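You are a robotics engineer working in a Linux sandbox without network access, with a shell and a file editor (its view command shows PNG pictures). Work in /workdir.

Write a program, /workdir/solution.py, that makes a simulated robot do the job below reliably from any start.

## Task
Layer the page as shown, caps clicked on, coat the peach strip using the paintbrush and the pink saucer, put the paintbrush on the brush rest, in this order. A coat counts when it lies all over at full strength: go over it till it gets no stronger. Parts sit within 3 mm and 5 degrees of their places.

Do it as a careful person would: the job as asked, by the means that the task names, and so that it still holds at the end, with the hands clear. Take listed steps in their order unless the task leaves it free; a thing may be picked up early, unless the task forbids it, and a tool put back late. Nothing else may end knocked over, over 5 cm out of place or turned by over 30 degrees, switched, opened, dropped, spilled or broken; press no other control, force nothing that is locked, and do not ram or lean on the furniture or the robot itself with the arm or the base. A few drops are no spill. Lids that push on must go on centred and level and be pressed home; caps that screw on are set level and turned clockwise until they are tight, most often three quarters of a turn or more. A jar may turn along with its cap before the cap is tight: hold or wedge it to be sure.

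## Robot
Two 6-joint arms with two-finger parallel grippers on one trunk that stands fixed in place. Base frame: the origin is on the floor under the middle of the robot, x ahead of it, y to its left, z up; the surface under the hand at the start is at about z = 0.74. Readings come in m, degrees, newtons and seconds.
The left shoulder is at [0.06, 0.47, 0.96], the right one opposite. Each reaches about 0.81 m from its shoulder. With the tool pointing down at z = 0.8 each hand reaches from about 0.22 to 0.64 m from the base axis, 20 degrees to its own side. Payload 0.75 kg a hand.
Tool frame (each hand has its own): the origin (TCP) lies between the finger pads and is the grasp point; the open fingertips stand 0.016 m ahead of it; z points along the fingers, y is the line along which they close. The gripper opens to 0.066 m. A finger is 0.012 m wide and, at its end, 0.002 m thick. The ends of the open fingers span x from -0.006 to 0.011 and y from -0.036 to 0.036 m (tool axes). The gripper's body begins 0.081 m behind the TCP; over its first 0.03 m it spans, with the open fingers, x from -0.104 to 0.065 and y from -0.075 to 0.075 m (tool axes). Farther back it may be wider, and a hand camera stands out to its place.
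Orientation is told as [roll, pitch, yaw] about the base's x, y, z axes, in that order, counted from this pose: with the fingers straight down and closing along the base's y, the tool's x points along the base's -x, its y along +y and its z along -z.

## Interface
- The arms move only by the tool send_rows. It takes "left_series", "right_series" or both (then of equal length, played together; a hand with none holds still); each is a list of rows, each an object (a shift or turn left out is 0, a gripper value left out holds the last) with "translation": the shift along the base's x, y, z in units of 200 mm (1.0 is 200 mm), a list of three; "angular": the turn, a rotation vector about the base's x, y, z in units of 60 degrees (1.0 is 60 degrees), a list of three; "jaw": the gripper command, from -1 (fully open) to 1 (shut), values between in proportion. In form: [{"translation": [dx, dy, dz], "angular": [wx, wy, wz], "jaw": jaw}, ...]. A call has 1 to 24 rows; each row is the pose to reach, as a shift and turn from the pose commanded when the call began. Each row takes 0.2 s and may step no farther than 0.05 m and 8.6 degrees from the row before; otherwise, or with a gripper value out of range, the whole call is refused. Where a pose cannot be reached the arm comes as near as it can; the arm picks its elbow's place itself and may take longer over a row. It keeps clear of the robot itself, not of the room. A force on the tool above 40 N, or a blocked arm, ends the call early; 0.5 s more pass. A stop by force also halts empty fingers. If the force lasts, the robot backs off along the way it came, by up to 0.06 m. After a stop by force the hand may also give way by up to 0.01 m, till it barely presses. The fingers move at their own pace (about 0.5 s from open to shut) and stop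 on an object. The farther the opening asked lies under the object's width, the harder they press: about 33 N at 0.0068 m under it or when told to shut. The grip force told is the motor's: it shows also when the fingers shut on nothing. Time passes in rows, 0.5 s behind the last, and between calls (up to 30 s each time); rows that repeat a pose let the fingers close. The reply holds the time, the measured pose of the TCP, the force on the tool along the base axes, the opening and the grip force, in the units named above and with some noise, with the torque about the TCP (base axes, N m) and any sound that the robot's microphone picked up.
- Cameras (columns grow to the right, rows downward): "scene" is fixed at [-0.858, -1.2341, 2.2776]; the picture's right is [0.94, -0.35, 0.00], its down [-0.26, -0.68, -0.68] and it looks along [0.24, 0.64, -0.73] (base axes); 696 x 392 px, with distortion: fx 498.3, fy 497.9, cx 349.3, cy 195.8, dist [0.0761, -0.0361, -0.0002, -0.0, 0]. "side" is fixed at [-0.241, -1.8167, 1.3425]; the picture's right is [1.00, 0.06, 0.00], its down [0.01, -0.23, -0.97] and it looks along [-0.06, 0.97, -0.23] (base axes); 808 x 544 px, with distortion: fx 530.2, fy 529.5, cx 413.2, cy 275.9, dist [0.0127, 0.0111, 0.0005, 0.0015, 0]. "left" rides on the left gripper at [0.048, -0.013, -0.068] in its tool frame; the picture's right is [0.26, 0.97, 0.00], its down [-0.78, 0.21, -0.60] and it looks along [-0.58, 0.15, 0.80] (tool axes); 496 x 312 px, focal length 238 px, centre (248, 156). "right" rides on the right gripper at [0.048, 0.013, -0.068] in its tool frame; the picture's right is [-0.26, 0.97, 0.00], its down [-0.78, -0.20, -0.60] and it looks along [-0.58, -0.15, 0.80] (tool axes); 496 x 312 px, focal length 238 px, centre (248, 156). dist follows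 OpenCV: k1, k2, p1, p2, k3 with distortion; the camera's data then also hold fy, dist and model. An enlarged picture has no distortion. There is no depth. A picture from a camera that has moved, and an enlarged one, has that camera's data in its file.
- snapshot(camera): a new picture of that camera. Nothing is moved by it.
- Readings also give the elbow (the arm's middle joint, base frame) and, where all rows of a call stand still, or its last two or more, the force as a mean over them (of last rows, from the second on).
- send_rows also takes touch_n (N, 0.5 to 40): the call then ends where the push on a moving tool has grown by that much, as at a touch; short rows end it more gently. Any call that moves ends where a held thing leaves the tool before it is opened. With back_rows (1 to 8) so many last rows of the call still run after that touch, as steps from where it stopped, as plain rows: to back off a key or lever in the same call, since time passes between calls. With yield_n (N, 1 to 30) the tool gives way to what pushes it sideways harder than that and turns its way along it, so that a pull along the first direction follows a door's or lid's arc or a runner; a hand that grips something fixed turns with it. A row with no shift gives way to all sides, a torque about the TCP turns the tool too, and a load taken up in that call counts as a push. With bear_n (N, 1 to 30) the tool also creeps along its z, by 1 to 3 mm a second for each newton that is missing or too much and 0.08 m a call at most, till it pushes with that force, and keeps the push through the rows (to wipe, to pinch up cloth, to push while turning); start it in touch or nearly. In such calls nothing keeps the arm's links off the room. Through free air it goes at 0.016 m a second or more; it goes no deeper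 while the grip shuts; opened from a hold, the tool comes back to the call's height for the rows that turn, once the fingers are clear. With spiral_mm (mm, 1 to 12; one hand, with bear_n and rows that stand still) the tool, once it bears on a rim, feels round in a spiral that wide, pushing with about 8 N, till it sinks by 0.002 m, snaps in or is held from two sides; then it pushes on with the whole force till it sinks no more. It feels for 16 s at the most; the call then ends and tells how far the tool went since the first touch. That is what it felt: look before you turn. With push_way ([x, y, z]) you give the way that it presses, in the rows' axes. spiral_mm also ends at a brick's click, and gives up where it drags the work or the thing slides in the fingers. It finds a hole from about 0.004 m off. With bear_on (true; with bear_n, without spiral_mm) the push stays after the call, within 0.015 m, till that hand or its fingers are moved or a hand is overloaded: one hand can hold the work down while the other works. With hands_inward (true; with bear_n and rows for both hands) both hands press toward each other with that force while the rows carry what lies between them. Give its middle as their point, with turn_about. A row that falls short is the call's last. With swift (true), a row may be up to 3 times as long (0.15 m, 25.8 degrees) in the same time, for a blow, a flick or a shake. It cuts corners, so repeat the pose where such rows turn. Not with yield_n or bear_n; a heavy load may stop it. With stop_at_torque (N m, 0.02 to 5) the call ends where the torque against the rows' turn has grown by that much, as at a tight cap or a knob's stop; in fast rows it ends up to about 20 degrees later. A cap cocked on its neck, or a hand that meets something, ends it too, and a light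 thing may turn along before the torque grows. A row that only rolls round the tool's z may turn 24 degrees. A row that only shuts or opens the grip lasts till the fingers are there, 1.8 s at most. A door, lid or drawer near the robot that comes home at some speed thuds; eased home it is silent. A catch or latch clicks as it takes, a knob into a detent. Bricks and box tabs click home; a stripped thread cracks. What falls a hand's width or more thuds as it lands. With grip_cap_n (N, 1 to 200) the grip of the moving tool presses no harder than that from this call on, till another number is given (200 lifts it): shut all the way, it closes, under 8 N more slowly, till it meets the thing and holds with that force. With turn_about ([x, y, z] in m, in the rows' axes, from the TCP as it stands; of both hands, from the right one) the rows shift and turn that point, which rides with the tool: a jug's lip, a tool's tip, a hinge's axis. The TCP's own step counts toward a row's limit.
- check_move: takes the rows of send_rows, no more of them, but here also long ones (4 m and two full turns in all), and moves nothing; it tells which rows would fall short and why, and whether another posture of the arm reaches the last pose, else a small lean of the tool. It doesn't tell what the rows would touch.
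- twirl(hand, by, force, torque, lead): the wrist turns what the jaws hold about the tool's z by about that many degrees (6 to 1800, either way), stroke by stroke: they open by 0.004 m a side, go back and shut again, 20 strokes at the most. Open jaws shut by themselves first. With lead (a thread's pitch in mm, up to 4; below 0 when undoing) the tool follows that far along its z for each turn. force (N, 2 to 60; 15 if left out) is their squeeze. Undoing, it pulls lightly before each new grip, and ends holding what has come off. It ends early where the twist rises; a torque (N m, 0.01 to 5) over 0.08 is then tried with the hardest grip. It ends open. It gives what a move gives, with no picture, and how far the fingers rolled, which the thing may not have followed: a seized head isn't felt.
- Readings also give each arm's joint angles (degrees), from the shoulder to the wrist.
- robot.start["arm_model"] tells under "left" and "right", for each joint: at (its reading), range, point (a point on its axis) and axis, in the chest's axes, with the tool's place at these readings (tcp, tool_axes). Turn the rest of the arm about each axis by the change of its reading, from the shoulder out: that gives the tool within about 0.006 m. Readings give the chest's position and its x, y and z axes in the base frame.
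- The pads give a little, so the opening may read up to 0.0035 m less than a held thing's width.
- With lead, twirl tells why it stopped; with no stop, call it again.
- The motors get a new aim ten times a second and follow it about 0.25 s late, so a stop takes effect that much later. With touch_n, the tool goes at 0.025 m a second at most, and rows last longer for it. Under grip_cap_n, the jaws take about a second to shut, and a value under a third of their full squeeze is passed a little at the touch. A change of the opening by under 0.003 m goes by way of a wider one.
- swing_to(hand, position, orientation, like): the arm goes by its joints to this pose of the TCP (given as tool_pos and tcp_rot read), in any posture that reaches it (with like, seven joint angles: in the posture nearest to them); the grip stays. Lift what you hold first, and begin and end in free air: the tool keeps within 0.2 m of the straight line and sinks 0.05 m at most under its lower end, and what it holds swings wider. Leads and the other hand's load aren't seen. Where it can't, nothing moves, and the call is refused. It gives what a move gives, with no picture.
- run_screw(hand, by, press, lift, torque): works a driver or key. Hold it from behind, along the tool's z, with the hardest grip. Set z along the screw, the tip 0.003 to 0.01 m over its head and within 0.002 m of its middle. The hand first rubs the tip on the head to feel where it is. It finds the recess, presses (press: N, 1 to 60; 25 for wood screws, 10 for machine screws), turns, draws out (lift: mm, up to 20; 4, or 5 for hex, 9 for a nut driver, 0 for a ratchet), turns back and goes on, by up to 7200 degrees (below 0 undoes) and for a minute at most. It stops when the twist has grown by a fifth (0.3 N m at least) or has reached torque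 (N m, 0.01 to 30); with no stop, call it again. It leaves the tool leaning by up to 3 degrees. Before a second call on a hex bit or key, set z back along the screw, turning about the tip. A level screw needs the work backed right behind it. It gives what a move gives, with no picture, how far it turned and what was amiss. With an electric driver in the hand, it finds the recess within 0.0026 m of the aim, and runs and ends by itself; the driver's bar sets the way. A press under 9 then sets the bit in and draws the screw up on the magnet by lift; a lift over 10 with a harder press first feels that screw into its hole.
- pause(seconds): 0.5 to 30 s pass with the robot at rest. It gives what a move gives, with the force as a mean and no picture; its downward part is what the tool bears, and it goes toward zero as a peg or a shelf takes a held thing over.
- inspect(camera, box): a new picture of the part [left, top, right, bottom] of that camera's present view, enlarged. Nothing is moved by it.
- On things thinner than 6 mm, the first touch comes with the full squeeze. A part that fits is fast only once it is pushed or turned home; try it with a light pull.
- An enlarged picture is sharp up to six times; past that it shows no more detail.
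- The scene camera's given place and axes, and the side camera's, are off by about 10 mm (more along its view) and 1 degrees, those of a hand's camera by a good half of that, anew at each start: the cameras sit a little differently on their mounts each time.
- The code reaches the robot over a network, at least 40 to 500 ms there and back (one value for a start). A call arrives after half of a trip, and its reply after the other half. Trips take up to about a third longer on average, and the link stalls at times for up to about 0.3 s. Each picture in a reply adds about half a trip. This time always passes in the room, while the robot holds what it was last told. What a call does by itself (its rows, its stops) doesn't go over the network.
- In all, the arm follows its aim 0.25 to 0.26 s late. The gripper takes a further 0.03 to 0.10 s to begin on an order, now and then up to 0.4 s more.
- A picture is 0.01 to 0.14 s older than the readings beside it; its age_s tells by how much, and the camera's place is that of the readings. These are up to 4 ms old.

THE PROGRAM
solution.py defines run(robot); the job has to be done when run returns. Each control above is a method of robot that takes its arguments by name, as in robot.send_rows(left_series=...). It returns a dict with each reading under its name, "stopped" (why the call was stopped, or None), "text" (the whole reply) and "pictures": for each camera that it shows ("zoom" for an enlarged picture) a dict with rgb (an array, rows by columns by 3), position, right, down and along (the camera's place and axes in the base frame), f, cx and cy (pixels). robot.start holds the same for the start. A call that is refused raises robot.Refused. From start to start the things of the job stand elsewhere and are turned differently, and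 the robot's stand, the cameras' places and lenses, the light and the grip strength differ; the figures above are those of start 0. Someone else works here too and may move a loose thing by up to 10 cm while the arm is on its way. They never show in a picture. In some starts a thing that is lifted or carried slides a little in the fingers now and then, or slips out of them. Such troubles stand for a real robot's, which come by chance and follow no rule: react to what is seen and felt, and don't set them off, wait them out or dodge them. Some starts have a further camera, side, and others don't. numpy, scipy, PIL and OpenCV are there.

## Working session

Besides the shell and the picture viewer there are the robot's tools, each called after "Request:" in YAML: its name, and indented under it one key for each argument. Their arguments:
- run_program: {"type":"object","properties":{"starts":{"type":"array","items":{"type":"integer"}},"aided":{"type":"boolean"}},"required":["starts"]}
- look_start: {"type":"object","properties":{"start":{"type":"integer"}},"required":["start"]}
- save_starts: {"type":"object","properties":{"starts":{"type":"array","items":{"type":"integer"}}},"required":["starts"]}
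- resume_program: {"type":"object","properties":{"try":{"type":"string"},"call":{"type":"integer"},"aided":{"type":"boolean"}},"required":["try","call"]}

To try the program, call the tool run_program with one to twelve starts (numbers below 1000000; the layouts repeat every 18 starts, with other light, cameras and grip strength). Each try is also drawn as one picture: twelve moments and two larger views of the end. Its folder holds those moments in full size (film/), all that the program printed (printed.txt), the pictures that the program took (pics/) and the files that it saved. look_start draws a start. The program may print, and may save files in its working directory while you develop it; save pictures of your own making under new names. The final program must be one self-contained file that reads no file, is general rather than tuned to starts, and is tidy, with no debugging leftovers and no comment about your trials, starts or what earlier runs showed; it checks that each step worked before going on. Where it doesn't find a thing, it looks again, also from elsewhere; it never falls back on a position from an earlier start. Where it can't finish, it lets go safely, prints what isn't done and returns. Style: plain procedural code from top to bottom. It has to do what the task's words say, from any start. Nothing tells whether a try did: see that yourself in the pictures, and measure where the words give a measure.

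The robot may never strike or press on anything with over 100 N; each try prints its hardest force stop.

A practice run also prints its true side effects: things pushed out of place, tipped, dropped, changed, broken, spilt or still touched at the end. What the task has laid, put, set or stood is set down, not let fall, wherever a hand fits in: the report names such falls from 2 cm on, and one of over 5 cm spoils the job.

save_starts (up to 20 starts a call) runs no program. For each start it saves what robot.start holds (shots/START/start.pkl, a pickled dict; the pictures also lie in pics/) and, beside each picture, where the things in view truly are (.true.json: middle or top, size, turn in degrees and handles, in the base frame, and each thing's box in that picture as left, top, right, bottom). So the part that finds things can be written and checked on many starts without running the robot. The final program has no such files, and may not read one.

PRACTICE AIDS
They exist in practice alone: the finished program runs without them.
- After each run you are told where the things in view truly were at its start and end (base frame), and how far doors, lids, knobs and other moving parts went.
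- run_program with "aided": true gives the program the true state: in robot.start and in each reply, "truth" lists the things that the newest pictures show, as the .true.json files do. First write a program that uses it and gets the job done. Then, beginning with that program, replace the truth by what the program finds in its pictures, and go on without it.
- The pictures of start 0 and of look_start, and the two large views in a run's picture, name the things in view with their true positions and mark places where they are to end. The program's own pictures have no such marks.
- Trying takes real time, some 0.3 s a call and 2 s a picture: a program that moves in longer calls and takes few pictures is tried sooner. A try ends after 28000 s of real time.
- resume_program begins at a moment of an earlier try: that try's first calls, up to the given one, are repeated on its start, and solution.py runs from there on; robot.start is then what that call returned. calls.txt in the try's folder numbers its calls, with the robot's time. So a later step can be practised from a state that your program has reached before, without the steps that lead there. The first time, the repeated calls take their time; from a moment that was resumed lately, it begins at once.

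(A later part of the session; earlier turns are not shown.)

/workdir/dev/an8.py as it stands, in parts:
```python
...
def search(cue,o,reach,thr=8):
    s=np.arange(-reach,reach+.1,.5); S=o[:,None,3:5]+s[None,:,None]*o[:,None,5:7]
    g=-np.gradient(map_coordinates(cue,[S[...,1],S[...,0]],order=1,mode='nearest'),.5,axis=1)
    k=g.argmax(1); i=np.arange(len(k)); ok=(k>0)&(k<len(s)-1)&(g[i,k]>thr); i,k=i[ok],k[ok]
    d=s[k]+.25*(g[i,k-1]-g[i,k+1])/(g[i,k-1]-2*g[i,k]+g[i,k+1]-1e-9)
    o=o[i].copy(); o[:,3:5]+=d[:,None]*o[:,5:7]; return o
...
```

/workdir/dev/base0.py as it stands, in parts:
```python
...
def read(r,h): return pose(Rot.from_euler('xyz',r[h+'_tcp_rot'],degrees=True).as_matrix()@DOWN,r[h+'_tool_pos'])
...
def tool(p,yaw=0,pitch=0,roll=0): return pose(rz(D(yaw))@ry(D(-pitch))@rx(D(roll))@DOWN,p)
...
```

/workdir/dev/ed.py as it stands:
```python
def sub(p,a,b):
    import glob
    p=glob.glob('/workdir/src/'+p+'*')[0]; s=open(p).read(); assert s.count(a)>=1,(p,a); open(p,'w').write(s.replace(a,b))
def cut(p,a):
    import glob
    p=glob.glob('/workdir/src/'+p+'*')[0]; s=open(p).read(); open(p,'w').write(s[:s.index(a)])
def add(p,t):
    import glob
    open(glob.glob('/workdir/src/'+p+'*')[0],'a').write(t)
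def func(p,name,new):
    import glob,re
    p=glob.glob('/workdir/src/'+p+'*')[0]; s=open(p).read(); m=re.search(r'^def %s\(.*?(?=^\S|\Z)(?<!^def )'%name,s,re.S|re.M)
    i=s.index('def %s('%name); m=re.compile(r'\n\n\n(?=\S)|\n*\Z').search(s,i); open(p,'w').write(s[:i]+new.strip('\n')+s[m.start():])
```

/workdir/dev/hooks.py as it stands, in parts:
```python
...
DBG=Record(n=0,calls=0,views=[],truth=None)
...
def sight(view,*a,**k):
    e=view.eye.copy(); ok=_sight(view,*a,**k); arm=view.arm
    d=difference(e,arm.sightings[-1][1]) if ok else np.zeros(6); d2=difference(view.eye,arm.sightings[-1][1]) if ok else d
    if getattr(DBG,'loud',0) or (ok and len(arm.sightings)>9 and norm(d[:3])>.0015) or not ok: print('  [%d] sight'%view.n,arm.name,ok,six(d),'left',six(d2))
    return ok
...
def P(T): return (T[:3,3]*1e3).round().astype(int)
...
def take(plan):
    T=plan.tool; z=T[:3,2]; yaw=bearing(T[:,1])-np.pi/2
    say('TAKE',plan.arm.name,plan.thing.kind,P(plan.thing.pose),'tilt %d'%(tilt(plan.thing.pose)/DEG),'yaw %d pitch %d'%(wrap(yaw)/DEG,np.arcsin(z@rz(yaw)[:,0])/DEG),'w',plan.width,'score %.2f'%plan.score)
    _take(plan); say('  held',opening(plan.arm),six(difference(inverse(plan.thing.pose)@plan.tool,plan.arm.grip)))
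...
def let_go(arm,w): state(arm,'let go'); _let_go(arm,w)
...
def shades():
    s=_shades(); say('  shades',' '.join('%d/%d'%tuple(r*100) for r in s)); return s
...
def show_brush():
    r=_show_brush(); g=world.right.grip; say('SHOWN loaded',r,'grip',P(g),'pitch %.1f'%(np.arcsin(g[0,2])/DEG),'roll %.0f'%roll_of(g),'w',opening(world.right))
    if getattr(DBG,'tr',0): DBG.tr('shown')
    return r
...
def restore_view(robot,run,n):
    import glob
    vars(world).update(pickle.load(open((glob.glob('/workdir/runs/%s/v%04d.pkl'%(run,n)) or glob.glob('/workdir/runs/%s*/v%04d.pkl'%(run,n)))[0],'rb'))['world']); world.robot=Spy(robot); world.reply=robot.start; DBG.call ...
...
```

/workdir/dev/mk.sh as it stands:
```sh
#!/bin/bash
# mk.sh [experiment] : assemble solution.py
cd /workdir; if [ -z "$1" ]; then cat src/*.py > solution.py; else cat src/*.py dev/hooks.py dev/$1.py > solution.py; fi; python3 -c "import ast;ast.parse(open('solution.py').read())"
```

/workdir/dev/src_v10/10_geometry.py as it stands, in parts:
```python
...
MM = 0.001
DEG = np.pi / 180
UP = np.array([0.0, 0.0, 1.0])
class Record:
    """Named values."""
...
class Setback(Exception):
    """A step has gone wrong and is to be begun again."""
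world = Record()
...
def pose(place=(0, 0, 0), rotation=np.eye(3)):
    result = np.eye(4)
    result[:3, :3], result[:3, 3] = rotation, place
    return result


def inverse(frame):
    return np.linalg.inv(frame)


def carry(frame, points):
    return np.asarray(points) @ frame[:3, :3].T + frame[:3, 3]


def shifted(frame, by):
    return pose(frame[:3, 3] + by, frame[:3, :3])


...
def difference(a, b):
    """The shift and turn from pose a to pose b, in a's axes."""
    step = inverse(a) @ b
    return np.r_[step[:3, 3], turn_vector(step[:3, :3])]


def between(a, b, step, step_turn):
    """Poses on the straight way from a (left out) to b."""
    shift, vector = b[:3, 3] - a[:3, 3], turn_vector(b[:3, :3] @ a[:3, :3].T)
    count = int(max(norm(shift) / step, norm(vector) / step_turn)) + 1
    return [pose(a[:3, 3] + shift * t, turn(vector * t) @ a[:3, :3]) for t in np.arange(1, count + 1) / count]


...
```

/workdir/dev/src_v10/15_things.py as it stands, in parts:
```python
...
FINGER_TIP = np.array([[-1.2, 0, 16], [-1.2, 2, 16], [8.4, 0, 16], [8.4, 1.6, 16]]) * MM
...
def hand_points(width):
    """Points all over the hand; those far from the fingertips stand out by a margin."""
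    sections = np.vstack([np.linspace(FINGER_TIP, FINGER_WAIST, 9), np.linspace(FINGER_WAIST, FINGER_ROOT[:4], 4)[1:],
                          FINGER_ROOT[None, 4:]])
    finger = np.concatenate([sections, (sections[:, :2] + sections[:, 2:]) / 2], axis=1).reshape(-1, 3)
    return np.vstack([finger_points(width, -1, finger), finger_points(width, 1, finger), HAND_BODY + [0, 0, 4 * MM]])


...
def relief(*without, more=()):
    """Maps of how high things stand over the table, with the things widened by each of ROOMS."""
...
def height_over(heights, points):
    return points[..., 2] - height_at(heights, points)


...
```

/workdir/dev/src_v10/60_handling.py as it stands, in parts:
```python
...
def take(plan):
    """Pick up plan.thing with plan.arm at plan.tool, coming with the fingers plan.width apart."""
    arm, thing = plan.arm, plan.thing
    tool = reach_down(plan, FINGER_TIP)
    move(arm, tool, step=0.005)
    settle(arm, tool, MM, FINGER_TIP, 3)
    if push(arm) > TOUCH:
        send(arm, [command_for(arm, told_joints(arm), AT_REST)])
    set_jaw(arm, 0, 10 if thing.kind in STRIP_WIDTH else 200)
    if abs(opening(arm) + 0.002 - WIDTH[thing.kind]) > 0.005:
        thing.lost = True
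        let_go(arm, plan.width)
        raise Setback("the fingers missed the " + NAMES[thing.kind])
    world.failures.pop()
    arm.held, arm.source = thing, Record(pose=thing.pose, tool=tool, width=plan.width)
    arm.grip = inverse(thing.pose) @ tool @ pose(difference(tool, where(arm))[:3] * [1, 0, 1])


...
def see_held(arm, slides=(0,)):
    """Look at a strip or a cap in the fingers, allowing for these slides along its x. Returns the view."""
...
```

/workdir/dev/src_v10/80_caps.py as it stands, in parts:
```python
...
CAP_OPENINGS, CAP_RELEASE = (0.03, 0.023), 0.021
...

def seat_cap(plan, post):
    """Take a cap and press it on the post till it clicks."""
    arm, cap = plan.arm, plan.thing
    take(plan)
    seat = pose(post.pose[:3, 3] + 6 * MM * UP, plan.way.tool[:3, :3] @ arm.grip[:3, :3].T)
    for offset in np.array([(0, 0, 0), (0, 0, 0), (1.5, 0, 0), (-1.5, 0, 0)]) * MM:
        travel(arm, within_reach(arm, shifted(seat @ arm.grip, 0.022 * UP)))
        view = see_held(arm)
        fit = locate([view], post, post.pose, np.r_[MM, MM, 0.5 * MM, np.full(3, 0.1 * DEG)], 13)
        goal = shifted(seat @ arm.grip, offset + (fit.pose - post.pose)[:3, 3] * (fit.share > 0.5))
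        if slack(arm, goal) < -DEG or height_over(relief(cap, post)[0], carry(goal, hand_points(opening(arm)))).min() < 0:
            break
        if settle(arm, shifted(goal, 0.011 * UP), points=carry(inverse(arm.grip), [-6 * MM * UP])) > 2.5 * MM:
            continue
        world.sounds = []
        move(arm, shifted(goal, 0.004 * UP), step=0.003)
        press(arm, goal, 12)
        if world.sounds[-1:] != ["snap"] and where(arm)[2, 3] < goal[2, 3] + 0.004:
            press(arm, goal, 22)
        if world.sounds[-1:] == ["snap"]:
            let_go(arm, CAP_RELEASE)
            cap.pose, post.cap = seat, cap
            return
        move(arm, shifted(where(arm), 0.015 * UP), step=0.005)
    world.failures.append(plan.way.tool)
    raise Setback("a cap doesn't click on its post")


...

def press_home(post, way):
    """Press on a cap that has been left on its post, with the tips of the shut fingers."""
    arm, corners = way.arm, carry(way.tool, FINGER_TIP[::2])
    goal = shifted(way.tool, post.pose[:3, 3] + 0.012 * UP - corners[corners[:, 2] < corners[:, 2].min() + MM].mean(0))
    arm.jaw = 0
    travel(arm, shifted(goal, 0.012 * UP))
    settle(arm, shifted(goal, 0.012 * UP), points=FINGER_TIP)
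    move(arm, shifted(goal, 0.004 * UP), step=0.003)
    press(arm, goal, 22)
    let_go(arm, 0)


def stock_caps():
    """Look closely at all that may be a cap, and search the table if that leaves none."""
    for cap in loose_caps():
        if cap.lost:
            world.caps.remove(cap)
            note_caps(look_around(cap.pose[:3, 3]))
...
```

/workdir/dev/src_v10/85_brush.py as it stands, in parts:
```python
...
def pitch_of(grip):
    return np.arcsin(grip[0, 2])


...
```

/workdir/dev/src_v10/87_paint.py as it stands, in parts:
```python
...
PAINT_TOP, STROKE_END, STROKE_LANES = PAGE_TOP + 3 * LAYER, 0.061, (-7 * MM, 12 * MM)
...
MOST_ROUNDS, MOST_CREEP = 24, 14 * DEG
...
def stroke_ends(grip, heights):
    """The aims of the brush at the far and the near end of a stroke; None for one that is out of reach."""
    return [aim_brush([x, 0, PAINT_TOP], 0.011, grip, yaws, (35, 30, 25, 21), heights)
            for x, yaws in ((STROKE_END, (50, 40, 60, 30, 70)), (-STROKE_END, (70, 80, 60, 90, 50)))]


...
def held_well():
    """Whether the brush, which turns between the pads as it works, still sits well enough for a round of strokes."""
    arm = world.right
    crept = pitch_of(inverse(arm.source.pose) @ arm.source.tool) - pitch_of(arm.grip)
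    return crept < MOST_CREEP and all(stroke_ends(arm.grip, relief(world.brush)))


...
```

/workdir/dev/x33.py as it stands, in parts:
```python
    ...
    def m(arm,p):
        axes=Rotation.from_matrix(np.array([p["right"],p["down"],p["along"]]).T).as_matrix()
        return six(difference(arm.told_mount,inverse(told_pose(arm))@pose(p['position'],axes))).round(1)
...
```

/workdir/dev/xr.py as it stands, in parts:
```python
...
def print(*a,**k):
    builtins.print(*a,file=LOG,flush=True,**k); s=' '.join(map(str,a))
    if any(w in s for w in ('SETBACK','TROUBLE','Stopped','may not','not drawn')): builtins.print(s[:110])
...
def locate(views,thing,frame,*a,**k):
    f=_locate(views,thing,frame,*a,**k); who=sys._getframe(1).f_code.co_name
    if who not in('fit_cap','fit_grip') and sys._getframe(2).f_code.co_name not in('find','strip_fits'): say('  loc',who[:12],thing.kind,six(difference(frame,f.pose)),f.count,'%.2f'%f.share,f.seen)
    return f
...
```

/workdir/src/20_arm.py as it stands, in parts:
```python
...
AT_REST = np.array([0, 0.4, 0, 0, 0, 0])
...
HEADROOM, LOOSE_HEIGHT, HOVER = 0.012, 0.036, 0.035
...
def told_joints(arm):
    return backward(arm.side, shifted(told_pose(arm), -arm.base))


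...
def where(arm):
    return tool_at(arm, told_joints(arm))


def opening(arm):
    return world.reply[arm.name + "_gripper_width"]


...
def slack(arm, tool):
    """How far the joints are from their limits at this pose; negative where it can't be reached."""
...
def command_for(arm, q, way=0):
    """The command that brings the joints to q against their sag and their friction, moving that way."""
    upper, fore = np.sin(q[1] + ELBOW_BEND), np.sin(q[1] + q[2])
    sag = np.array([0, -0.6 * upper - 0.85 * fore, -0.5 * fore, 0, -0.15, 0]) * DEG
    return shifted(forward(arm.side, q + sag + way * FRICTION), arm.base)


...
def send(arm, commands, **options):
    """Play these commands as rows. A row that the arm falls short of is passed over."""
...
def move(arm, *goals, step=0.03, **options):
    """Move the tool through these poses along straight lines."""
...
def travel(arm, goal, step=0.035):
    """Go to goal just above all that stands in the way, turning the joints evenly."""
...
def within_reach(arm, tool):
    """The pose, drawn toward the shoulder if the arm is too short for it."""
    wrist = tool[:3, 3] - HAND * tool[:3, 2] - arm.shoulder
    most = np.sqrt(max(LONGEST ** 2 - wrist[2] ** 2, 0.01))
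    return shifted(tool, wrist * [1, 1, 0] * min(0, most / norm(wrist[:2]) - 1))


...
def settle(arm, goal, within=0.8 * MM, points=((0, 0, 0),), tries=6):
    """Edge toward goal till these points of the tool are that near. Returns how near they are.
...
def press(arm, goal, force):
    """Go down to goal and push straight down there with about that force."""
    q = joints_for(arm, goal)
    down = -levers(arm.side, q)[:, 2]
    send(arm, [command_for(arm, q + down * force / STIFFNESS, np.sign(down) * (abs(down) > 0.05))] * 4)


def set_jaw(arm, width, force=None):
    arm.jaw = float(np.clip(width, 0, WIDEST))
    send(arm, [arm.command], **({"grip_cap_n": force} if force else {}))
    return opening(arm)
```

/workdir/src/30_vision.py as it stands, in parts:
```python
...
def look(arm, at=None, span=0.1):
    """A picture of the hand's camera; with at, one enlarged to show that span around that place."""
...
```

```bash
cd /workdir/dev; python3 - <<'E'
from ed import *
sub('20','''def set_jaw(''','''def ease_off(arm):
    """Stop pushing, and stay where the hand is."""
    send(arm, [command_for(arm, told_joints(arm), AT_REST)])


def set_jaw(''')
sub('60','''        send(arm, [command_for(arm, told_joints(arm), AT_REST)])
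''','''        ease_off(arm)
''')
func('80','seat_cap','''
def aim_cap(arm, seat, post):
    """The tool's pose with the held cap in its seat, from one picture of both the cap and the post.

    A picture tells little of how far off the cap is, so along the line of sight the place where it was gripped counts more.
    """
    gripped = (where(arm) @ inverse(arm.source.grip))[:3, 3]
    view = see_held(arm)
    ray, gap = arm.held.pose[:3, 3] - view.eye[:3, 3], gripped - arm.held.pose[:3, 3]
    arm.grip = inverse(shifted(arm.held.pose, 0.7 * ray * (ray[:2] @ gap[:2]) / (ray[:2] @ ray[:2]))) @ where(arm)
    fit = locate([view], post, post.pose, np.r_[MM, MM, 0.5 * MM, np.full(3, 0.1 * DEG)], 13)
    return shifted(seat @ arm.grip, (fit.pose - post.pose)[:3, 3] * (fit.share > 0.5))


def clicked():
    return [sound for sound in world.sounds if sound in ("snap", "pop")][-1:] == ["snap"]


def seat_cap(plan, post):
    """Take a cap and press it on the post. Once it is down it isn't lifted again, for it may hold without a click."""
    arm, cap = plan.arm, plan.thing
    take(plan)
    seat = pose(post.pose[:3, 3] + 6 * MM * UP, plan.way.tool[:3, :3] @ arm.grip[:3, :3].T)
    for _ in range(3):
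        travel(arm, within_reach(arm, shifted(seat @ arm.grip, 0.022 * UP)))
        goal = aim_cap(arm, seat, post)
        if slack(arm, goal) < -DEG or height_over(relief(cap, post)[0], carry(goal, hand_points(opening(arm)))).min() < 0:
            break
        if settle(arm, shifted(goal, 0.011 * UP), points=carry(inverse(arm.grip), [-6 * MM * UP])) > 2.5 * MM:
            continue
        world.sounds = []
        move(arm, shifted(goal, 0.004 * UP), step=0.003)
        press(arm, goal, 12)
        down = where(arm)[2, 3] < goal[2, 3] + 0.004
        ease_off(arm)
        if down or clicked():
            let_go(arm, CAP_RELEASE)
            cap.pose, cap.lost = seat, not clicked()
            if cap.lost:
                raise Setback("a cap doesn't click on its post")
            post.cap = cap
            return
        move(arm, shifted(where(arm), 0.015 * UP), step=0.005)
    world.failures.append(plan.way.tool)
    raise Setback("a cap doesn't go on its post")
''')
func('80','press_home','''
def press_home(post, way):
    """Press on a cap that has been left on its post with the tips of the shut fingers, harder each time, till it clicks."""
    arm, corners = way.arm, carry(way.tool, FINGER_TIP[::2])
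    goal = shifted(way.tool, post.pose[:3, 3] + 0.012 * UP - corners[corners[:, 2] < corners[:, 2].min() + MM].mean(0))
    arm.jaw, world.sounds = 0, []
    for force in (14, 20, 26):
        travel(arm, shifted(goal, 0.022 * UP))
        sight(look(arm))
        settle(arm, shifted(goal, 0.012 * UP), points=FINGER_TIP)
        move(arm, shifted(goal, 0.005 * UP), step=0.003)
        press(arm, goal, force)
        let_go(arm, 0)
        if clicked():
            return
    print("A cap is on its post and has been pressed, but without a click.")
''')
sub('60','''    arm.held, arm.source = thing, Record(pose=thing.pose, tool=tool, width=plan.width)
    arm.grip = inverse(thing.pose) @ tool @ pose(difference(tool, where(arm))[:3] * [1, 0, 1])
''','''    arm.held, arm.grip = thing, inverse(thing.pose) @ tool @ pose(difference(tool, where(arm))[:3] * [1, 0, 1])
    arm.source = Record(pose=thing.pose, tool=tool, width=plan.width, grip=arm.grip)
''')
sub('87','''    crept = pitch_of(inverse(arm.source.pose) @ arm.source.tool) - pitch_of(arm.grip)
    return crept < MOST_CREEP and''','''    return pitch_of(arm.source.grip) - pitch_of(arm.grip) < MOST_CREEP and''')
E
cat > xr1.py <<'E'
E
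cat xr.py > xr1.py; echo "DBG.only=2" >> xr1.py; ./mk.sh xr1; ls /workdir/runs/081_start110/ckpt* /workdir/runs/081_start108/ckpt* | xargs -n1 basename | tr '\n' ' '
```

```text
ckpt127.pkl ckpt139.pkl ckpt195.pkl ckpt210.pkl ckpt227.pkl ckpt244.pkl ckpt424.pkl ckpt50.pkl ckpt66.pkl ckpt98.pkl ckpt167.pkl ckpt201.pkl ckpt223.pkl ckpt269.pkl ckpt50.pkl ckpt639.pkl ckpt64.pkl 
```

Request:
resume_program:
  try: "081_start110"
  call: 269
  aided: true

```text
start 110: the program ran to its end; ended at 565 s after 56 calls; force stops 0; side effects: none; picture: runs/086_start110/film.png
truly, at the start (base frame, m): blue strip middle [0.49, 0.225, 0.763], turned -90.0 degrees; blue strip middle [0.49, -0.15, 0.763], turned -90.0 degrees; black strip middle [0.49, 0.305, 0.763], turned -90.0 degrees; black strip middle [0.49, 0.375, 0.763], turned -90.0 degrees; peach strip middle [0.49, 0.138, 0.763], turned -90.0 degrees; post cap middle [0.347, 0.003, 0.755], turned 123.0 degrees; post cap middle [0.363, -0.404, 0.755], turned -13.0 degrees; post cap middle [0.506, -0.407, 0.755], turned -1.0 degrees; post cap middle [0.639, -0.155, 0.755], turned -166.0 degrees; post cap middle [0.322, -0.111, 0.746], turned 43.0 degrees; post cap middle [0.442, -0.213, 0.755], turned -42.0 degrees; paintbrush middle [0.401, -0.204, 0.764], turned -145.0 degrees; pink saucer middle [0.616, -0.378, 0.755], turned 93.0 degrees; brush rest top [0.465, -0.235, 0.765], turned 90.0 degrees; journal with brass posts middle [0.49, 0.0, 0.765], turned -90.0 degrees; brown work board middle [0.49, 0.0, 0.755], turned -90.0 degrees
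truly, at the end (base frame, m): blue strip middle [0.489, 0.04, 0.763], turned -90.0 degrees; blue strip middle [0.489, -0.041, 0.763], turned -90.0 degrees; black strip middle [0.489, 0.039, 0.767], turned -90.0 degrees; black strip middle [0.489, -0.04, 0.767], turned -90.0 degrees; peach strip middle [0.489, -0.001, 0.771], turned -90.0 degrees; post cap middle [0.575, 0.04, 0.776], turned 152.0 degrees; post cap middle [0.506, -0.407, 0.755], turned -1.0 degrees; post cap middle [0.322, -0.111, 0.746], turned 43.0 degrees; post cap middle [0.403, 0.039, 0.776], turned 39.0 degrees; paintbrush middle [0.511, -0.315, 0.756], turned 45.0 degrees; pink saucer middle [0.616, -0.378, 0.755], turned 93.0 degrees; brush rest top [0.465, -0.235, 0.765], turned 90.0 degrees; journal with brass posts middle [0.49, -0.001, 0.765], turned -90.0 degrees; brown work board middle [0.49, 0.0, 0.755], turned -90.0 degrees; paintbrush bristles middle [0.585, -0.24, 0.754], turned to 0.1 degrees (shut -45.0, open 45.0); leaflet middle [0.787, 0.048, 0.873], turned -84.0 degrees
truly, parts that move: paintbrush bristles turns from -45 (shut) to 45 (open) degrees: 0.1 at the start, 0.1 to 0.1 on the way, 0.1 at the end
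from 081_start110 269 6
[292] SETBACK a cap doesn't click on its post
```

```bash
cd /workdir; cat runs/086_start110/log.txt | cut -c1-150
```

```text
[269] STEP cap_post [array([ 86, -40,  29])] t=492
[269] TAKE right cap [ 148 -155   15] tilt 0 yaw 28 pitch 34 w 0.03 score 2.51
[273]   loc see_before_g cap [ 1.3 -0.4 -0.1 -0.  -0.   0. ] 44 0.66 True
[274]   settle 1.4 mm 0
[277]   settle 0.9 mm 2
[278]   held 0.0125 [-1.3 -0.9  0.8  0.   0.  -0. ]
[281]   grip cap [ 2.4  0.2 -1.5 -2.1  2.8 -0.2]
[281]   loc aim_cap post [0.2 0.3 0.1 0.  0.  0. ] 17 0.85 True
[287]   settle 0.2 mm 6
[289]   press 12 from 8.2 to [-0.7 -1.7 -0.8] [3.12, 2.77, 13.6] []
  [290] let go [ 81.9 -45.3  50.5] F [3.9, 2.6, 2.9] None w 0.0122 29.6
[292] SETBACK a cap doesn't click on its post
[302]   settle 1.1 mm 6
  [304] heard: snap
[304]   press 14 from 7.5 to [-1.7 -1.5  0.9] [-1.5, -1.21, 20.02] ['snap']
  [304] let go [ 84.4 -41.3  60. ] F [-0.7, -0.7, 20.6] [-1.5, -1.21, 20.02] w 0.0 22.3
CKPT  306
[306] STEP cap_post [array([-86,  40,  29])] t=540
[306] TAKE right cap [ -49 -213   16] tilt 0 yaw 3 pitch 19 w 0.03 score 3.04
  [308] sight right False [0. 0. 0. 0. 0. 0.] left [0. 0. 0. 0. 0. 0.]
[309]   loc see_before_g cap [ 0.4 -0.   0.  -0.   0.   0. ] 47 0.89 True
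[310]   settle 1.6 mm 0
[311]   settle 0.8 mm 0
[312]   held 0.0125 [-1.1 -0.  -1.2  0.   0.  -0. ]
  [314] sight right True [-0.1  1.4 -1.5  0.2  0.1  0.1] left [-0.4  1.4 -1.4  0.2  0.1  0.1]
[315]   grip cap [ 1.  -0.7 -2.5 -0.8 -2.5 -0. ]
[315]   loc aim_cap post [-0.4  0.  -0.  -0.  -0.   0. ] 16 0.89 True
[320]   settle 0.8 mm 5
  [322] heard: snap
[322]   press 12 from 8.3 to [ 0.2 -1.1 -0.5] [1.66, 2.27, 15.3] ['snap']
  [323] let go [-86.7  38.9  53.3] F [0.7, 2.7, 0.8] None w 0.0125 28.9
CKPT  325
```

Request:
resume_program:
  try: "081_start108"
  call: 244
  aided: true

```text
start 108: the program ran to its end; ended at 675 s after 93 calls; force stops 0; side effects: none; picture: runs/087_start108/film.png
truly, at the start (base frame, m): blue strip middle [0.44, 0.275, 0.763], turned -90.0 degrees; blue strip middle [0.44, -0.1, 0.763], turned -90.0 degrees; black strip middle [0.44, 0.355, 0.763], turned -90.0 degrees; black strip middle [0.44, 0.425, 0.763], turned -90.0 degrees; peach strip middle [0.44, 0.188, 0.763], turned -90.0 degrees; post cap middle [0.461, -0.264, 0.755], turned 53.0 degrees; post cap middle [0.576, -0.062, 0.755], turned -141.0 degrees; post cap middle [0.49, -0.226, 0.755], turned -106.0 degrees; post cap middle [0.407, -0.405, 0.746], turned 103.0 degrees; paintbrush middle [0.514, -0.193, 0.769], turned 171.0 degrees; pink saucer middle [0.496, -0.38, 0.753], turned 12.0 degrees; brush rest top [0.415, -0.185, 0.765], turned 90.0 degrees; paintbrush bristles middle [0.41, -0.177, 0.773], turned to 0.1 degrees (shut -45.0, open 45.0); journal with brass posts middle [0.44, 0.05, 0.765], turned -90.0 degrees; brown work board middle [0.44, 0.05, 0.755], turned -90.0 degrees
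truly, at the end (base frame, m): blue strip middle [0.439, 0.09, 0.763], turned -90.0 degrees; blue strip middle [0.44, 0.01, 0.763], turned -90.0 degrees; black strip middle [0.439, 0.09, 0.767], turned -90.0 degrees; black strip middle [0.44, 0.009, 0.767], turned -90.0 degrees; peach strip middle [0.439, 0.05, 0.771], turned -89.0 degrees; post cap middle [0.354, 0.009, 0.776], turned 84.0 degrees; post cap middle [0.526, 0.01, 0.776], turned -26.0 degrees; post cap middle [0.354, 0.049, 0.78], turned 29.0 degrees; post cap middle [0.354, 0.089, 0.776], turned -17.0 degrees; post cap middle [0.526, 0.05, 0.78], turned 175.0 degrees; paintbrush middle [0.479, -0.476, 0.747], turned 15.0 degrees; pink saucer middle [0.496, -0.38, 0.753], turned 12.0 degrees; brush rest top [0.415, -0.185, 0.765], turned 90.0 degrees; journal with brass posts middle [0.44, 0.05, 0.765], turned -90.0 degrees; brown work board middle [0.44, 0.05, 0.755], turned -90.0 degrees; paintbrush bristles middle [0.58, -0.448, 0.745], turned to 0.1 degrees (shut -45.0, open 45.0)
truly, parts that move: paintbrush bristles turns from -45 (shut) to 45 (open) degrees: 0.1 at the start, 0.1 to 0.1 on the way, 0.1 at the end
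from 081_start108 244 9
```

```bash
cd /workdir; cat runs/087_start108/log.txt | cut -c1-150; echo; sed -n '/STEP coat/,$p' runs/081_start111/log.txt | grep -v "sight\|settle\|let go\|loc " | cut -c1-130 | head -90
```

```text
[244] STEP cap_post [array([86,  0, 33])] t=495
[244] TAKE right cap [ -33 -456    6] tilt 1 yaw 10 pitch 0 w 0.03 score -0.60
  [246] sight right False [0. 0. 0. 0. 0. 0.] left [0. 0. 0. 0. 0. 0.]
[247]   loc see_before_g cap [ 0.3  0.   0.   0.   0.  -0. ] 55 0.89 True
[248]   settle 1.4 mm 0
[249]   settle 0.7 mm 0
[250]   held 0.0126 [-1.6 -0.   1.3 -0.   0.   0. ]
[254]   settle 1.0 mm 3
  [255] let go [-128.8  -95.4   29.2] F [0.2, 1.6, -0.5] None w 0.0126 33.3
[260] check [-131 -100   17] -> [(array([-130, -100,   15]), 1, -172)]
[260] TAKE left cap [-130 -100   15] tilt 0 yaw -63 pitch 20 w 0.03 score 3.23
[265]   loc see_before_g cap [-0.5 -0.1  0.  -0.   0.  -0. ] 52 0.79 True
[266]   settle 0.7 mm 0
[267]   settle 0.6 mm 0
[268]   held 0.0124 [-0.2 -0.5 -0.3  0.   0.  -0. ]
  [270] sight left True [ 0.7  1.8  0.5  0.3 -0.1 -0. ] left [ 0.7  1.4  0.5  0.3 -0.1 -0.1]
[271]   grip cap [ 0.9 -0.7 -1.4 -0.2 -0.4  0. ]
[271]   loc aim_cap post [-0. -0.  0. -0.  0. -0.] 16 0.89 True
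[273]   settle 0.5 mm 2
  [275] heard: snap
[275]   press 12 from 6.7 to [-0.3  0.2 -0.4] [3.19, -2.82, 16.47] ['snap']
  [276] let go [84.8  0.5 55.1] F [0.8, -1.5, 4.4] None w 0.0124 32.8
CKPT  278
[278] STEP cap_post [array([-86,   0,  33])] t=563
[278] TAKE left cap [-157   37    7] tilt 89 yaw 0 pitch 0 w 0.03 score -0.99
  [280] sight left True [ 2.4  1.3 -1.4  0.5 -0.5 -0.1] left [ 2.2  1.4 -1.3  0.5 -0.5 -0.1]
[281]   loc see_before_g cap [-0.  -0.6  0.   0.  -0.   0. ] 54 0.87 True
[282]   settle 0.7 mm 0
[283]   settle 0.7 mm 0
[284]   held 0.0124 [0.4 0.6 0.4 0.  0.  0. ]
[286]   settle 0.7 mm 1
  [287] let go [ 10.1 200.8  27.8] F [-2.2, 1.0, -0.2] None w 0.0124 33.3
  [291] sight left False [0. 0. 0. 0. 0. 0.] left [0. 0. 0. 0. 0. 0.]
[292] check [ 11 200  17] -> [(array([ 12, 202,  16]), 89, 150)]
[292] TAKE left cap [ 12 202  16] tilt 88 yaw -120 pitch -14 w 0.03 score -0.06
[295]   loc see_before_g cap [ 0.   0.1 -0.7  0.4 -0.  -0. ] 48 0.77 True
[296]   settle 1.2 mm 0
[298]   settle 0.6 mm 1
[299]   held 0.0117 [-0.8  0.6 -0.1 -0.1  0.   0.4]
[300]   settle 0.5 mm 0
  [301] let go [ 17.3 195.6  28.8] F [0.5, -0.4, -0.3] None w 0.0117 32.9
  [305] sight left False [0. 0. 0. 0. 0. 0.] left [0. 0. 0. 0. 0. 0.]
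[306] check [ 11 199  18] -> [(array([ 12, 200,  15]), 89, -118)]
[306] TAKE left cap [ 12 200  15] tilt 88 yaw 62 pitch 48 w 0.03 score 2.87
[309]   loc see_before_g cap [-0.  -0.2  1.2 -0.1  0.   0. ] 62 0.93 True
[310]   settle 0.6 mm 0
[312]   settle 0.5 mm 1
[313]   held 0.0122 [ 1.   0.2 -0.4 -0.1 -0.  -0.1]
[314]   settle 1.0 mm 0
  [315] let go [ 20.4 205.8  25.3] F [-2.5, 0.8, 0.9] None w 0.0122 33.1
  [319] sight left False [0. 0. 0. 0. 0. 0.] left [0. 0. 0. 0. 0. 0.]
[320] check [ 11 200  17] -> [(array([ 11, 200,  16]), 1, 8)]
[320] TAKE left cap [ 11 200  16] tilt 1 yaw -28 pitch 0 w 0.03 score 3.48
  [322] sight left False [0. 0. 0. 0. 0. 0.] left [0. 0. 0. 0. 0. 0.]
[323]   loc see_before_g cap [-0.2 -0.5  0.  -0.   0.   0. ] 56 0.90 True
[324]   settle 1.6 mm 0
[325]   settle 0.4 mm 0
[326]   held 0.0126 [-0.4 -0.5  0.3  0.   0.  -0. ]
  [328] sight left True [ 4.5  1.7 -1.   0.4 -1.1 -0.9] left [ 4.4  1.8 -1.   0.4 -1.1 -1. ]
[329]   grip cap [ 0.1  0.2 -0.8 -0.4 -1.  -0.1]
[329]   loc aim_cap post [-0.7 -0.6 -0.  -0.   0.  -0. ] 3 0.21 False
[332]   settle 0.3 mm 3
  [334] heard: snap
[334]   press 12 from 4.8 to [-0.2 -0.7  0.3] [-1.37, 1.69, 18.19] ['snap']
  [335] let go [-83.9  -4.5  53.3] F [-3.4, 4.6, -0.5] None w 0.0126 32.8
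CKPT  337

[451] STEP coat_strip [] t=848
[451] TAKE right brush [  19 -482    7] tilt 1 yaw -15 pitch 13 w 0.03 score 3.38
[458]   held 0.0116 [-0.6  0.  -0.3  0.3  0.1  0.2]
[462] SHOWN loaded False grip [ 3  6 10] pitch 12.3 roll -30 w 0.0091
[463] T shown pivot [  14 -117   79] bend 0.1 slope 23 pitch 13.0 roll -33 err [ 0.1 -0.7 -1.5]
[463] SETBACK the paintbrush has shifted in the fingers
[475] FIND brush True [ -23 -234   30] -1 0
[475] TAKE right brush [ -23 -234   30] tilt 0 yaw 0 pitch 50 w 0.03 score 4.02
[482]   held 0.0087 [-0.9 -0.7  3.   0.1 -0.2  0.1]
[486] SHOWN loaded False grip [-18   2   3] pitch 50.5 roll -30 w 0.0087
[487] T shown pivot [   9 -117   73] bend 0.1 slope 25 pitch 49.5 roll -29 err [0.4 1.5 0.7]
[488]   shades 105/102 103/104 105/103 105/106 99/103 103/100 103/101
[498] SHOWN loaded False grip [-18   1   2] pitch 50.9 roll -30 w 0.0087
[499] T shown pivot [  12 -117   68] bend 0.1 slope 24 pitch 49.8 roll -29 err [ 0.2  0.4 -0.3]
[500]   shades 105/102 103/104 105/103 106/106 99/103 103/100 103/101
[511] SHOWN loaded True grip [-19   1   2] pitch 49.6 roll -30 w 0.0086
[512] T shown pivot [  12 -117   69] bend 0.1 slope 24 pitch 49.7 roll -28 err [-0.9 -0.9 -1.4]
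[512] STROKE [-0.063  0.063] 0.001 [(60, 35, 1.9), (70, 35, 2.0)]
[522] SHOWN loaded True grip [-19   1   2] pitch 44.1 roll -30 w 0.0087
[523] T shown pivot [  15 -119   76] bend 0.1 slope 20 pitch 44.6 roll -29 err [-0.2 -2.2 -2.1]
[524]   shades 104/101 102/103 104/102 104/105 99/102 101/99 99/97
[535] SHOWN loaded True grip [-18   2   3] pitch 44.3 roll -30 w 0.0086
[536] T shown pivot [  11 -118   68] bend 0.1 slope 25 pitch 44.6 roll -29 err [-1.  -1.3 -2.3]
[536] STROKE [-0.063  0.063] 0.002 [(60, 30, 1.7), (70, 35, 2.0)]
[546] SHOWN loaded True grip [-19   2   3] pitch 38.6 roll -30 w 0.0086
[547] T shown pivot [  14 -116   77] bend 0.1 slope 19 pitch 38.6 roll -29 err [-0.7 -2.2 -1.5]
[548]   shades 103/101 102/103 104/102 104/104 99/102 101/99 96/97
[559] SHOWN loaded True grip [-18   2   3] pitch 38.5 roll -30 w 0.0086
[560] T shown pivot [  10 -116   68] bend 0.1 slope 25 pitch 38.8 roll -30 err [-0.6 -0.8 -1.3]
[560] STROKE [-0.063  0.063] 0.003 [(50, 25, 1.6), (70, 35, 2.0)]
[570] SHOWN loaded True grip [-20   2   4] pitch 32.1 roll -30 w 0.0086
[571] T shown pivot [  15 -116   77] bend 0.1 slope 19 pitch 33.0 roll -29 err [-2.3 -2.4 -1.8]
[572]   shades 103/101 102/103 104/102 104/104 97/102 99/98 93/95
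[579] TAKE right brush [ -28 -235   30] tilt 0 yaw 0 pitch 50 w 0.03 score 2.82
[586]   held 0.011 [-1.9 -0.6  2.1  0.1 -0.3 -0. ]
[590] SHOWN loaded True grip [-20   0   7] pitch 48.9 roll 0 w 0.011
[591] T shown pivot [   9 -116   71] bend 0.1 slope 25 pitch 49.5 roll 0 err [-1.4  1.4 -0.9]
[602] SHOWN loaded True grip [-19   2   3] pitch 48.4 roll -30 w 0.0086
[603] T shown pivot [  12 -118   70] bend 0.1 slope 25 pitch 48.9 roll -31 err [-0.1 -0.9 -1.3]
[603] STROKE [-0.063  0.063] 0.004 [(60, 35, 1.8), (70, 35, 2.0)]
[613] SHOWN loaded True grip [-19   2   3] pitch 41.5 roll -30 w 0.0086
[614] T shown pivot [  16 -117   80] bend 0.1 slope 18 pitch 40.9 roll -30 err [-0.1 -0.7 -0.8]
[615]   shades 104/101 104/104 106/103 106/106 98/103 90/98 60/94
[626] SHOWN loaded True grip [-19   2   3] pitch 41.2 roll -30 w 0.0086
[627] T shown pivot [  10 -118   67] bend 0.1 slope 25 pitch 41.2 roll -30 err [-0.1 -0.9 -1.3]
[627] STROKE [-0.063  0.063] 0.0 [(60, 30, 1.7), (70, 35, 2.0)]
[637] SHOWN loaded True grip [-18   2   4] pitch 36.4 roll -30 w 0.0086
[638] T shown pivot [  14 -117   75] bend 0.1 slope 21 pitch 36.9 roll -30 err [-0.6 -1.4 -2.1]
[639]   shades 104/101 104/104 105/103 106/106 98/103 90/98 60/94
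[649] SHOWN loaded True grip [-19   1   3] pitch 36.5 roll -30 w 0.0086
[650] T shown pivot [   9 -118   66] bend 0.1 slope 26 pitch 37.0 roll -29 err [-1.2 -2.1 -2.9]
[650] STROKE [-0.063  0.063] 0.001 [(60, 25, 1.5), (70, 35, 2.0)]
[660] SHOWN loaded True grip [-19   2   4] pitch 30.5 roll -30 w 0.0086
[661] T shown pivot [  14 -116   76] bend 0.1 slope 19 pitch 30.8 roll -29 err [-0.5 -1.7 -2.2]
[662]   shades 104/101 104/104 106/103 106/106 98/103 90/98 60/94
[669] TAKE right brush [ -26 -236   30] tilt 0 yaw 0 pitch 50 w 0.03 score 3.51
[675]   held 0.0086 [-0.5 -0.4  3.   0.2 -0.3 -0. ]
[679] SHOWN loaded True grip [-19   2   3] pitch 50.0 roll -30 w 0.0086
[680] T shown pivot [   9 -119   72] bend 0.1 slope 25 pitch 50.3 roll -32 err [ 0.1 -0.5 -0.8]
[691] SHOWN loaded True grip [-19   1   2] pitch 50.3 roll -30 w 0.0086
[692] T shown pivot [  11 -117   68] bend 0.1 slope 25 pitch 50.4 roll -31 err [-0.9 -1.  -0.9]
[692] STROKE [-0.063  0.063] 0.002 [(60, 35, 1.9), (70, 35, 2.0)]
[702] SHOWN loaded True grip [-20   1   1] pitch 44.8 roll -30 w 0.0086
[703] T shown pivot [  14 -118   75] bend 0.1 slope 21 pitch 45.7 roll -31 err [-0.6 -3.1 -3.2]
[704]   shades 104/101 103/104 105/103 105/106 98/103 90/97 60/92
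[715] SHOWN loaded True grip [-19   1   2] pitch 45.1 roll -30 w 0.0086
[716] T shown pivot [  10 -120   67] bend 0.1 slope 25 pitch 45.3 roll -30 err [-0.8 -2.3 -1.9]
[716] STROKE [-0.063  0.063] 0.003 [(50, 30, 1.8), (70, 35, 2.0)]
[726] SHOWN loaded True grip [-19   1   2] pitch 37.9 roll -30 w 0.0086
[727] T shown pivot [  15 -119   78] bend 0.1 slope 19 pitch 38.7 roll -30 err [-0.3 -4.1 -2.8]
[728]   shades 104/101 103/104 105/103 106/106 96/103 89/97 60/92
[738] SHOWN loaded True grip [-19   1   2] pitch 38.4 roll -30 w 0.0086
[739] T shown pivot [  11 -118   66] bend 0.1 slope 26 pitch 38.9 roll -30 err [-1.  -2.6 -2.4]
[739] STROKE [-0.063  0.063] 0.004 [(50, 25, 1.6), (70, 35, 2.0)]
[749] SHOWN loaded True grip [-19   2   3] pitch 31.1 roll -30 w 0.0086
[750] T shown pivot [  15 -117   79] bend 0.1 slope 18 pitch 31.6 roll -30 err [-0.9 -2.7 -2.6]
[751]   shades 104/101 103/104 105/103 106/106 95/103 89/97 60/91
[758] TAKE right brush [ -26 -236   30] tilt 0 yaw 0 pitch 50 w 0.03 score 3.80
[765]   held 0.011 [-1.4 -0.4  2.6  0.2 -0.3 -0. ]
[769] SHOWN loaded True grip [-19   0   5] pitch 49.8 roll 0 w 0.011
[770] T shown pivot [   8 -115   70] bend 0.1 slope 25 pitch 49.9 roll -1 err [-1.   0.7 -1.5]
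[779] SHOWN loaded True grip [-19   1   2] pitch 47.0 roll -30 w 0.0086
[780] T shown pivot [  14 -116   75] bend 0.1 slope 23 pitch 47.3 roll -31 err [ 0.4 -1.4 -0.8]
[780] STROKE [-0.063  0.063] 0.004 [(50, 30, 1.8), (70, 35, 2.0)]
[790] SHOWN loaded True grip [-18   1   2] pitch 39.0 roll -30 w 0.0086
[791] T shown pivot [  16 -117   78] bend 0.1 slope 19 pitch 40.5 roll -31 err [ 0.3 -3.  -3.5]
[792]   shades 103/100 102/102 103/102 104/104 96/102 89/97 61/92
[803] SHOWN loaded True grip [-19   1   2] pitch 39.3 roll -30 w 0.0086
[804] T shown pivot [  10 -118   66] bend 0.1 slope 26 pitch 40.0 roll -30 err [-0.8 -3.3 -2.5]
[804] STROKE [-0.063  0.063] 0.004 [(50, 25, 1.6), (70, 35, 2.0)]
```

```bash
cd /workdir; cat > dev/pl.py <<'E'
import sys,re,glob
for d in sys.argv[1:]:
    d=sorted(glob.glob('/workdir/runs/'+d+'*'))[-1]; L=open(d+'/log.txt').read().split('\n'); print(d.split('/')[-1]); T=[];S=None;G=None
    on=False
    for l in L:
        if 'STEP coat' in l: on=True
        if not on: continue
        if 'T shown' in l and 'pitch' in l: m=re.search(r'pitch (\S+) roll (\S+) err \[(.*)\]',l); T.append((float(m[1]),m[2],[float(x) for x in m[3].split()]))
        if 'SHOWN' in l: G=re.search(r'grip \[\s*(\S+)',l)[1]
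        if 'STROKE' in l: S=re.sub(r'\s+',' ',l.split('STROKE')[1]); n=len(T)
        if 'TAKE' in l or 'SETB' in l: print('   ',l[:70])
        if 'shades' in l:
            s=l.split('shades')[1]
            if S: print('  x',G,'roll',T[-1][1],'p %.0f creep %.1f'%(T[n-1][0],T[n-1][0]-T[-1][0]),'ez',T[n-1][2][2],re.sub(r', -?\d\.\d\)',')',S),s)
            else: print('  -',s)
            S=None
E
python3 dev/pl.py 081_start100 081_start102 081_start103 081_start104 081_start105 081_start107 081_start109 | cut -c1-170
```

```text
081_start100
    [356] TAKE right brush [ -23 -235   30] tilt 0 yaw 0 pitch 45 w 0.03 s
  -  105/101 104/104 106/103 107/106 100/103 104/101 102/100
  x -15 roll -32 p 45 creep 9.7 ez -2.7  [-0.063 0.063] 0.0 [(50, 25), (70, 35)]  105/101 105/104 107/103 108/106 101/104 103/100 99/98
  x -13 roll -30 p 36 creep 5.3 ez -1.5  [-0.063 0.063] 0.001 [(60, 21), (70, 35)]  97/99 67/102 66/102 97/106 93/104 97/100 93/96
    [420] TAKE right brush [ -23 -236   30] tilt 0 yaw 0 pitch 45 w 0.03 s
  x -18 roll -31 p 45 creep 7.0 ez -2.3  [-0.063 0.063] 0.0 [(50, 25), (70, 35)]  96/98 67/102 66/102 98/107 93/104 89/99 61/94
  x -18 roll -30 p 38 creep 6.1 ez -2.2  [-0.063 0.063] 0.0 [(60, 25), (70, 35)]  97/98 67/100 67/100 97/106 93/104 88/99 60/94
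  x -16 roll -29 p 32 creep 4.7 ez -1.7  [-0.063 0.063] 0.001 [(70, 21), (70, 35)]  66/96 62/97 67/98 98/104 90/103 86/98 60/91
    [504] TAKE right brush [ -23 -235   30] tilt 0 yaw 0 pitch 45 w 0.03 s
  x -18 roll -31 p 44 creep 6.1 ez -2.3  [-0.063 0.063] 0.0 [(50, 25), (70, 35)]  65/96 63/97 67/98 98/107 90/104 86/98 60/90
  x -17 roll -30 p 38 creep 6.0 ez -2.9  [-0.063 0.063] 0.001 [(60, 25), (70, 35)]  65/95 62/94 60/94 58/107 85/104 86/88 60/56
  x -16 roll -29 p 32 creep 3.8 ez -1.0  [-0.063 0.042] 0.0 [(70, 21), (70, 35)]  65/92 63/62 60/63 59/103 54/104 64/88 60/56
    [588] TAKE right brush [ -23 -236   30] tilt 0 yaw 0 pitch 44 w 0.03 s
  x -15 roll -28 p 45 creep 7.1 ez -2.7  [-0.063 0.042] 0.0 [(50, 25), (70, 35)]  65/91 63/62 61/64 59/103 54/104 64/88 60/56
  x -20 roll -30 p 38 creep 3.3 ez -2.4  [-0.063 0.042] 0.001 [(70, 25), (70, 35)]  65/60 63/58 61/56 60/59 54/84 64/81 61/57
  x -15 roll -30 p 34 creep 3.4 ez -0.5  [0.021 0.042] 0.0 [(60, 21), (70, 35)]  65/60 63/58 61/56 60/59 54/56 64/60 60/57
    [673] TAKE right brush [ -24 -236   30] tilt 0 yaw 0 pitch 45 w 0.03 s
  x -17 roll -31 p 44 creep 6.3 ez -2.4  [-0.063 0.063] 0.0 [(50, 25), (70, 35)]  65/60 63/57 61/55 59/58 54/55 64/60 60/56
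081_start102
    [315] TAKE right brush [  -2 -327   16] tilt 1 yaw 29 pitch 13 w 0.03 
    [333] TAKE right brush [  -5 -149   26] tilt 0 yaw 0 pitch 29 w 0.03 s
  -  103/100 104/102 105/101 105/104 101/102 103/100 101/99
  x -17 roll -30 p 31 creep 2.7 ez 1.0  [-0.063 0.063] 0.0 [(60, 35), (70, 35)]  104/100 106/102 108/101 109/106 101/104 103/100 99/96
  x -19 roll -29 p 28 creep 3.6 ez -0.4  [-0.063 0.063] 0.001 [(70, 35), (70, 35)]  105/92 106/63 109/63 109/99 101/99 101/96 93/90
  x -23 roll -28 p 26 creep -2.6 ez -0.0  [-0.063 0.063] 0.0 [(70, 35), (70, 35)]  100/60 103/58 103/55 99/58 92/55 87/60 61/57
  x -26 roll -29 p 30 creep 1.0 ez 0.2  [-0.063 0.042] 0.0 [(60, 35), (70, 35)]  65/60 63/59 61/56 59/58 54/56 65/60 61/58
  x -28 roll -29 p 29 creep 1.0 ez 0.6  [-0.063 0.063] 0.0 [(60, 35), (70, 35)]  65/60 63/59 60/56 59/58 54/56 65/60 62/58
081_start103
    [380] TAKE right brush [   1 -495    7] tilt 1 yaw -14 pitch 48 w 0.03
  -  105/100 106/103 109/103 109/107 102/104 105/100 102/98Traceback (most recent call last):
  File "/workdir/dev/pl.py", line 14, in <module>
    if S: print('  x',G,'roll',T[-1][1],'p %.0f creep %.1f'%(T[n-1][0],T[n-1][0]-T[-1][0]),'ez',T[n-1][2][2],re.sub(r', -?\d\.\d\)',')',S),s)
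                               ~^^^^
IndexError: list index out of range
```

```bash
cd /workdir; ls runs/081_start111/v05[01]*.pkl | xargs -n1 basename | tr '\n' ' '; cat > dev/x34.py <<'E'
def run(robot):
    restore_view(robot,'081_start111',511); DBG.deep=0; DBG.J=(.5395,.05,.74)
    arm=world.right; arm.source.grip=arm.grip
    show_brush(); tr('s',cam='left')
    far, near = stroke_ends(arm.grip, relief(world.brush))
    middle = [near.tip] + between(near.tip, far.tip, 0.024, 10 * DEG)
    tips = [shifted(tip, [0, lane, 0]) for lane, way in zip(STROKE_LANES, (-1, 1)) for tip in middle[::way]]
    travel(arm, shifted(tips[0] @ far.hold, 0.02 * UP)); tr('hover',cam='left')
    for tip in tips*2:
        move(arm, tip @ far.hold, step=0.012)
        e=(where(arm)-tip@far.hold)[:3,3]*1e3
        tr('%s e %s F %s'%(P(tip@pose([-.022,0,0])),e.round(0),world.reply['right_ft_force']),cam='left')
    move(arm, shifted(where(arm), HOVER * UP), step=0.012); show_brush(); shades()
E
dev/mk.sh x34
```

```text
v0500.pkl v0502.pkl v0510.pkl v0511.pkl 
```

Request:
resume_program:
  try: "081_start111"
  call: 511
  aided: true

```text
start 111: the program crashed; ended at 998 s after 3 calls; force stops 0; side effects: page brush is still touched; picture: runs/088_start111/film.png
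truly, at the start (base frame, m): blue strip middle [0.54, 0.275, 0.763], turned -90.0 degrees; blue strip middle [0.54, -0.1, 0.763], turned -90.0 degrees; black strip middle [0.54, 0.355, 0.763], turned -90.0 degrees; black strip middle [0.54, 0.425, 0.763], turned -90.0 degrees; peach strip middle [0.54, 0.188, 0.763], turned -90.0 degrees; post cap middle [0.555, -0.377, 0.747], turned 3.0 degrees; post cap middle [0.545, -0.157, 0.755], turned 103.0 degrees; post cap middle [0.36, -0.288, 0.746], turned 61.0 degrees; post cap middle [0.416, -0.14, 0.755], turned 175.0 degrees; post cap middle [0.621, -0.222, 0.755], turned -116.0 degrees; paintbrush middle [0.517, -0.187, 0.756], turned -36.0 degrees; pink saucer middle [0.665, -0.299, 0.755], turned 25.0 degrees; brush rest top [0.515, -0.185, 0.765], turned 90.0 degrees; journal with brass posts middle [0.54, 0.05, 0.765], turned -90.0 degrees; brown work board middle [0.54, 0.05, 0.755], turned -90.0 degrees
truly, at the end (base frame, m): blue strip middle [0.539, 0.091, 0.763], turned -90.0 degrees; blue strip middle [0.54, 0.011, 0.763], turned -90.0 degrees; black strip middle [0.54, 0.091, 0.767], turned -90.0 degrees; black strip middle [0.54, 0.011, 0.767], turned -90.0 degrees; peach strip middle [0.538, 0.051, 0.771], turned -90.0 degrees; post cap middle [0.453, 0.051, 0.78], turned 156.0 degrees; post cap middle [0.625, 0.051, 0.78], turned -13.0 degrees; post cap middle [0.625, 0.011, 0.776], turned 165.0 degrees; post cap middle [0.453, 0.091, 0.776], turned 76.0 degrees; post cap middle [0.625, 0.091, 0.776], turned -177.0 degrees; post cap middle [0.453, 0.011, 0.776], turned -75.0 degrees; paintbrush middle [0.468, -0.097, 0.848], turned 20.0 degrees; pink saucer middle [0.665, -0.298, 0.755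], turned 25.0 degrees; brush rest top [0.515, -0.185, 0.765], turned 90.0 degrees; paintbrush bristles middle [0.558, -0.064, 0.806], turned to 0.1 degrees (shut -45.0, open 45.0); journal with brass posts middle [0.539, 0.051, 0.765], turned -90.0 degrees
truly, parts that move: paintbrush bristles turns from -45 (shut) to 45 (open) degrees: 0.1 at the start, -6.7 to 0.1 on the way, 0.1 at the end
  [513] sight left True [-0.4  3.2 -0.5  0.3  0.  -0.1] left [-0.5  3.1 -0.5  0.3  0.  -0.1]
[514]   loc fit_grip brush [-1.5  0.3 -0.3  0.8 -1.  -0. ] 74 0.43 True
[514]   loc fit_grip brush [-1.4  0.6 -0.1 19.5 -1.   0.1] 96 0.58 True
[514]   loc fit_grip brush [-1.3  2.4  0.9 21.9 -1.  -0. ] 98 0.60 True
[514]   loc fit_grip brush [-1.3  0.3 -0.5 -2.5 -1.1  0.5] 86 0.53 True
[514]   loc fit_grip brush [-1.3  1.1 -0.5 -6.  -1.   0.5] 96 0.59 True
[514]   loc fit_grip brush [-1.3  2.7 -0.5 -7.1 -1.   0.3] 98 0.60 True
[514]   loc fit_grip brush [-1.5  0.4 -0.   0.2 -0.6 -0.4] 71 0.37 True
[514]   loc fit_grip brush [-1.4  1.7  2.1 50.5 -0.9 -0.5] 97 0.59 True
[514] SHOWN loaded True grip [-19   1   2] pitch 49.8 roll -30 w 0.0086
Traceback (most recent call last):
  File "solution.py", line 2060, in run
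    show_brush(); tr('s',cam='left')
                  ^^
NameError: name 'tr' is not defined. Did you mean: 'str'?
```

```bash
cd /workdir; sed -n '/^def tr(/,/^DBG.J/p' dev/xf.py > dev/tr.py; cat dev/tr.py dev/x34.py > dev/x34b.py; cat >> dev/x34b.py <<'E'
locate=_locate
E
dev/mk.sh x34b
```

```text
(no output)
```

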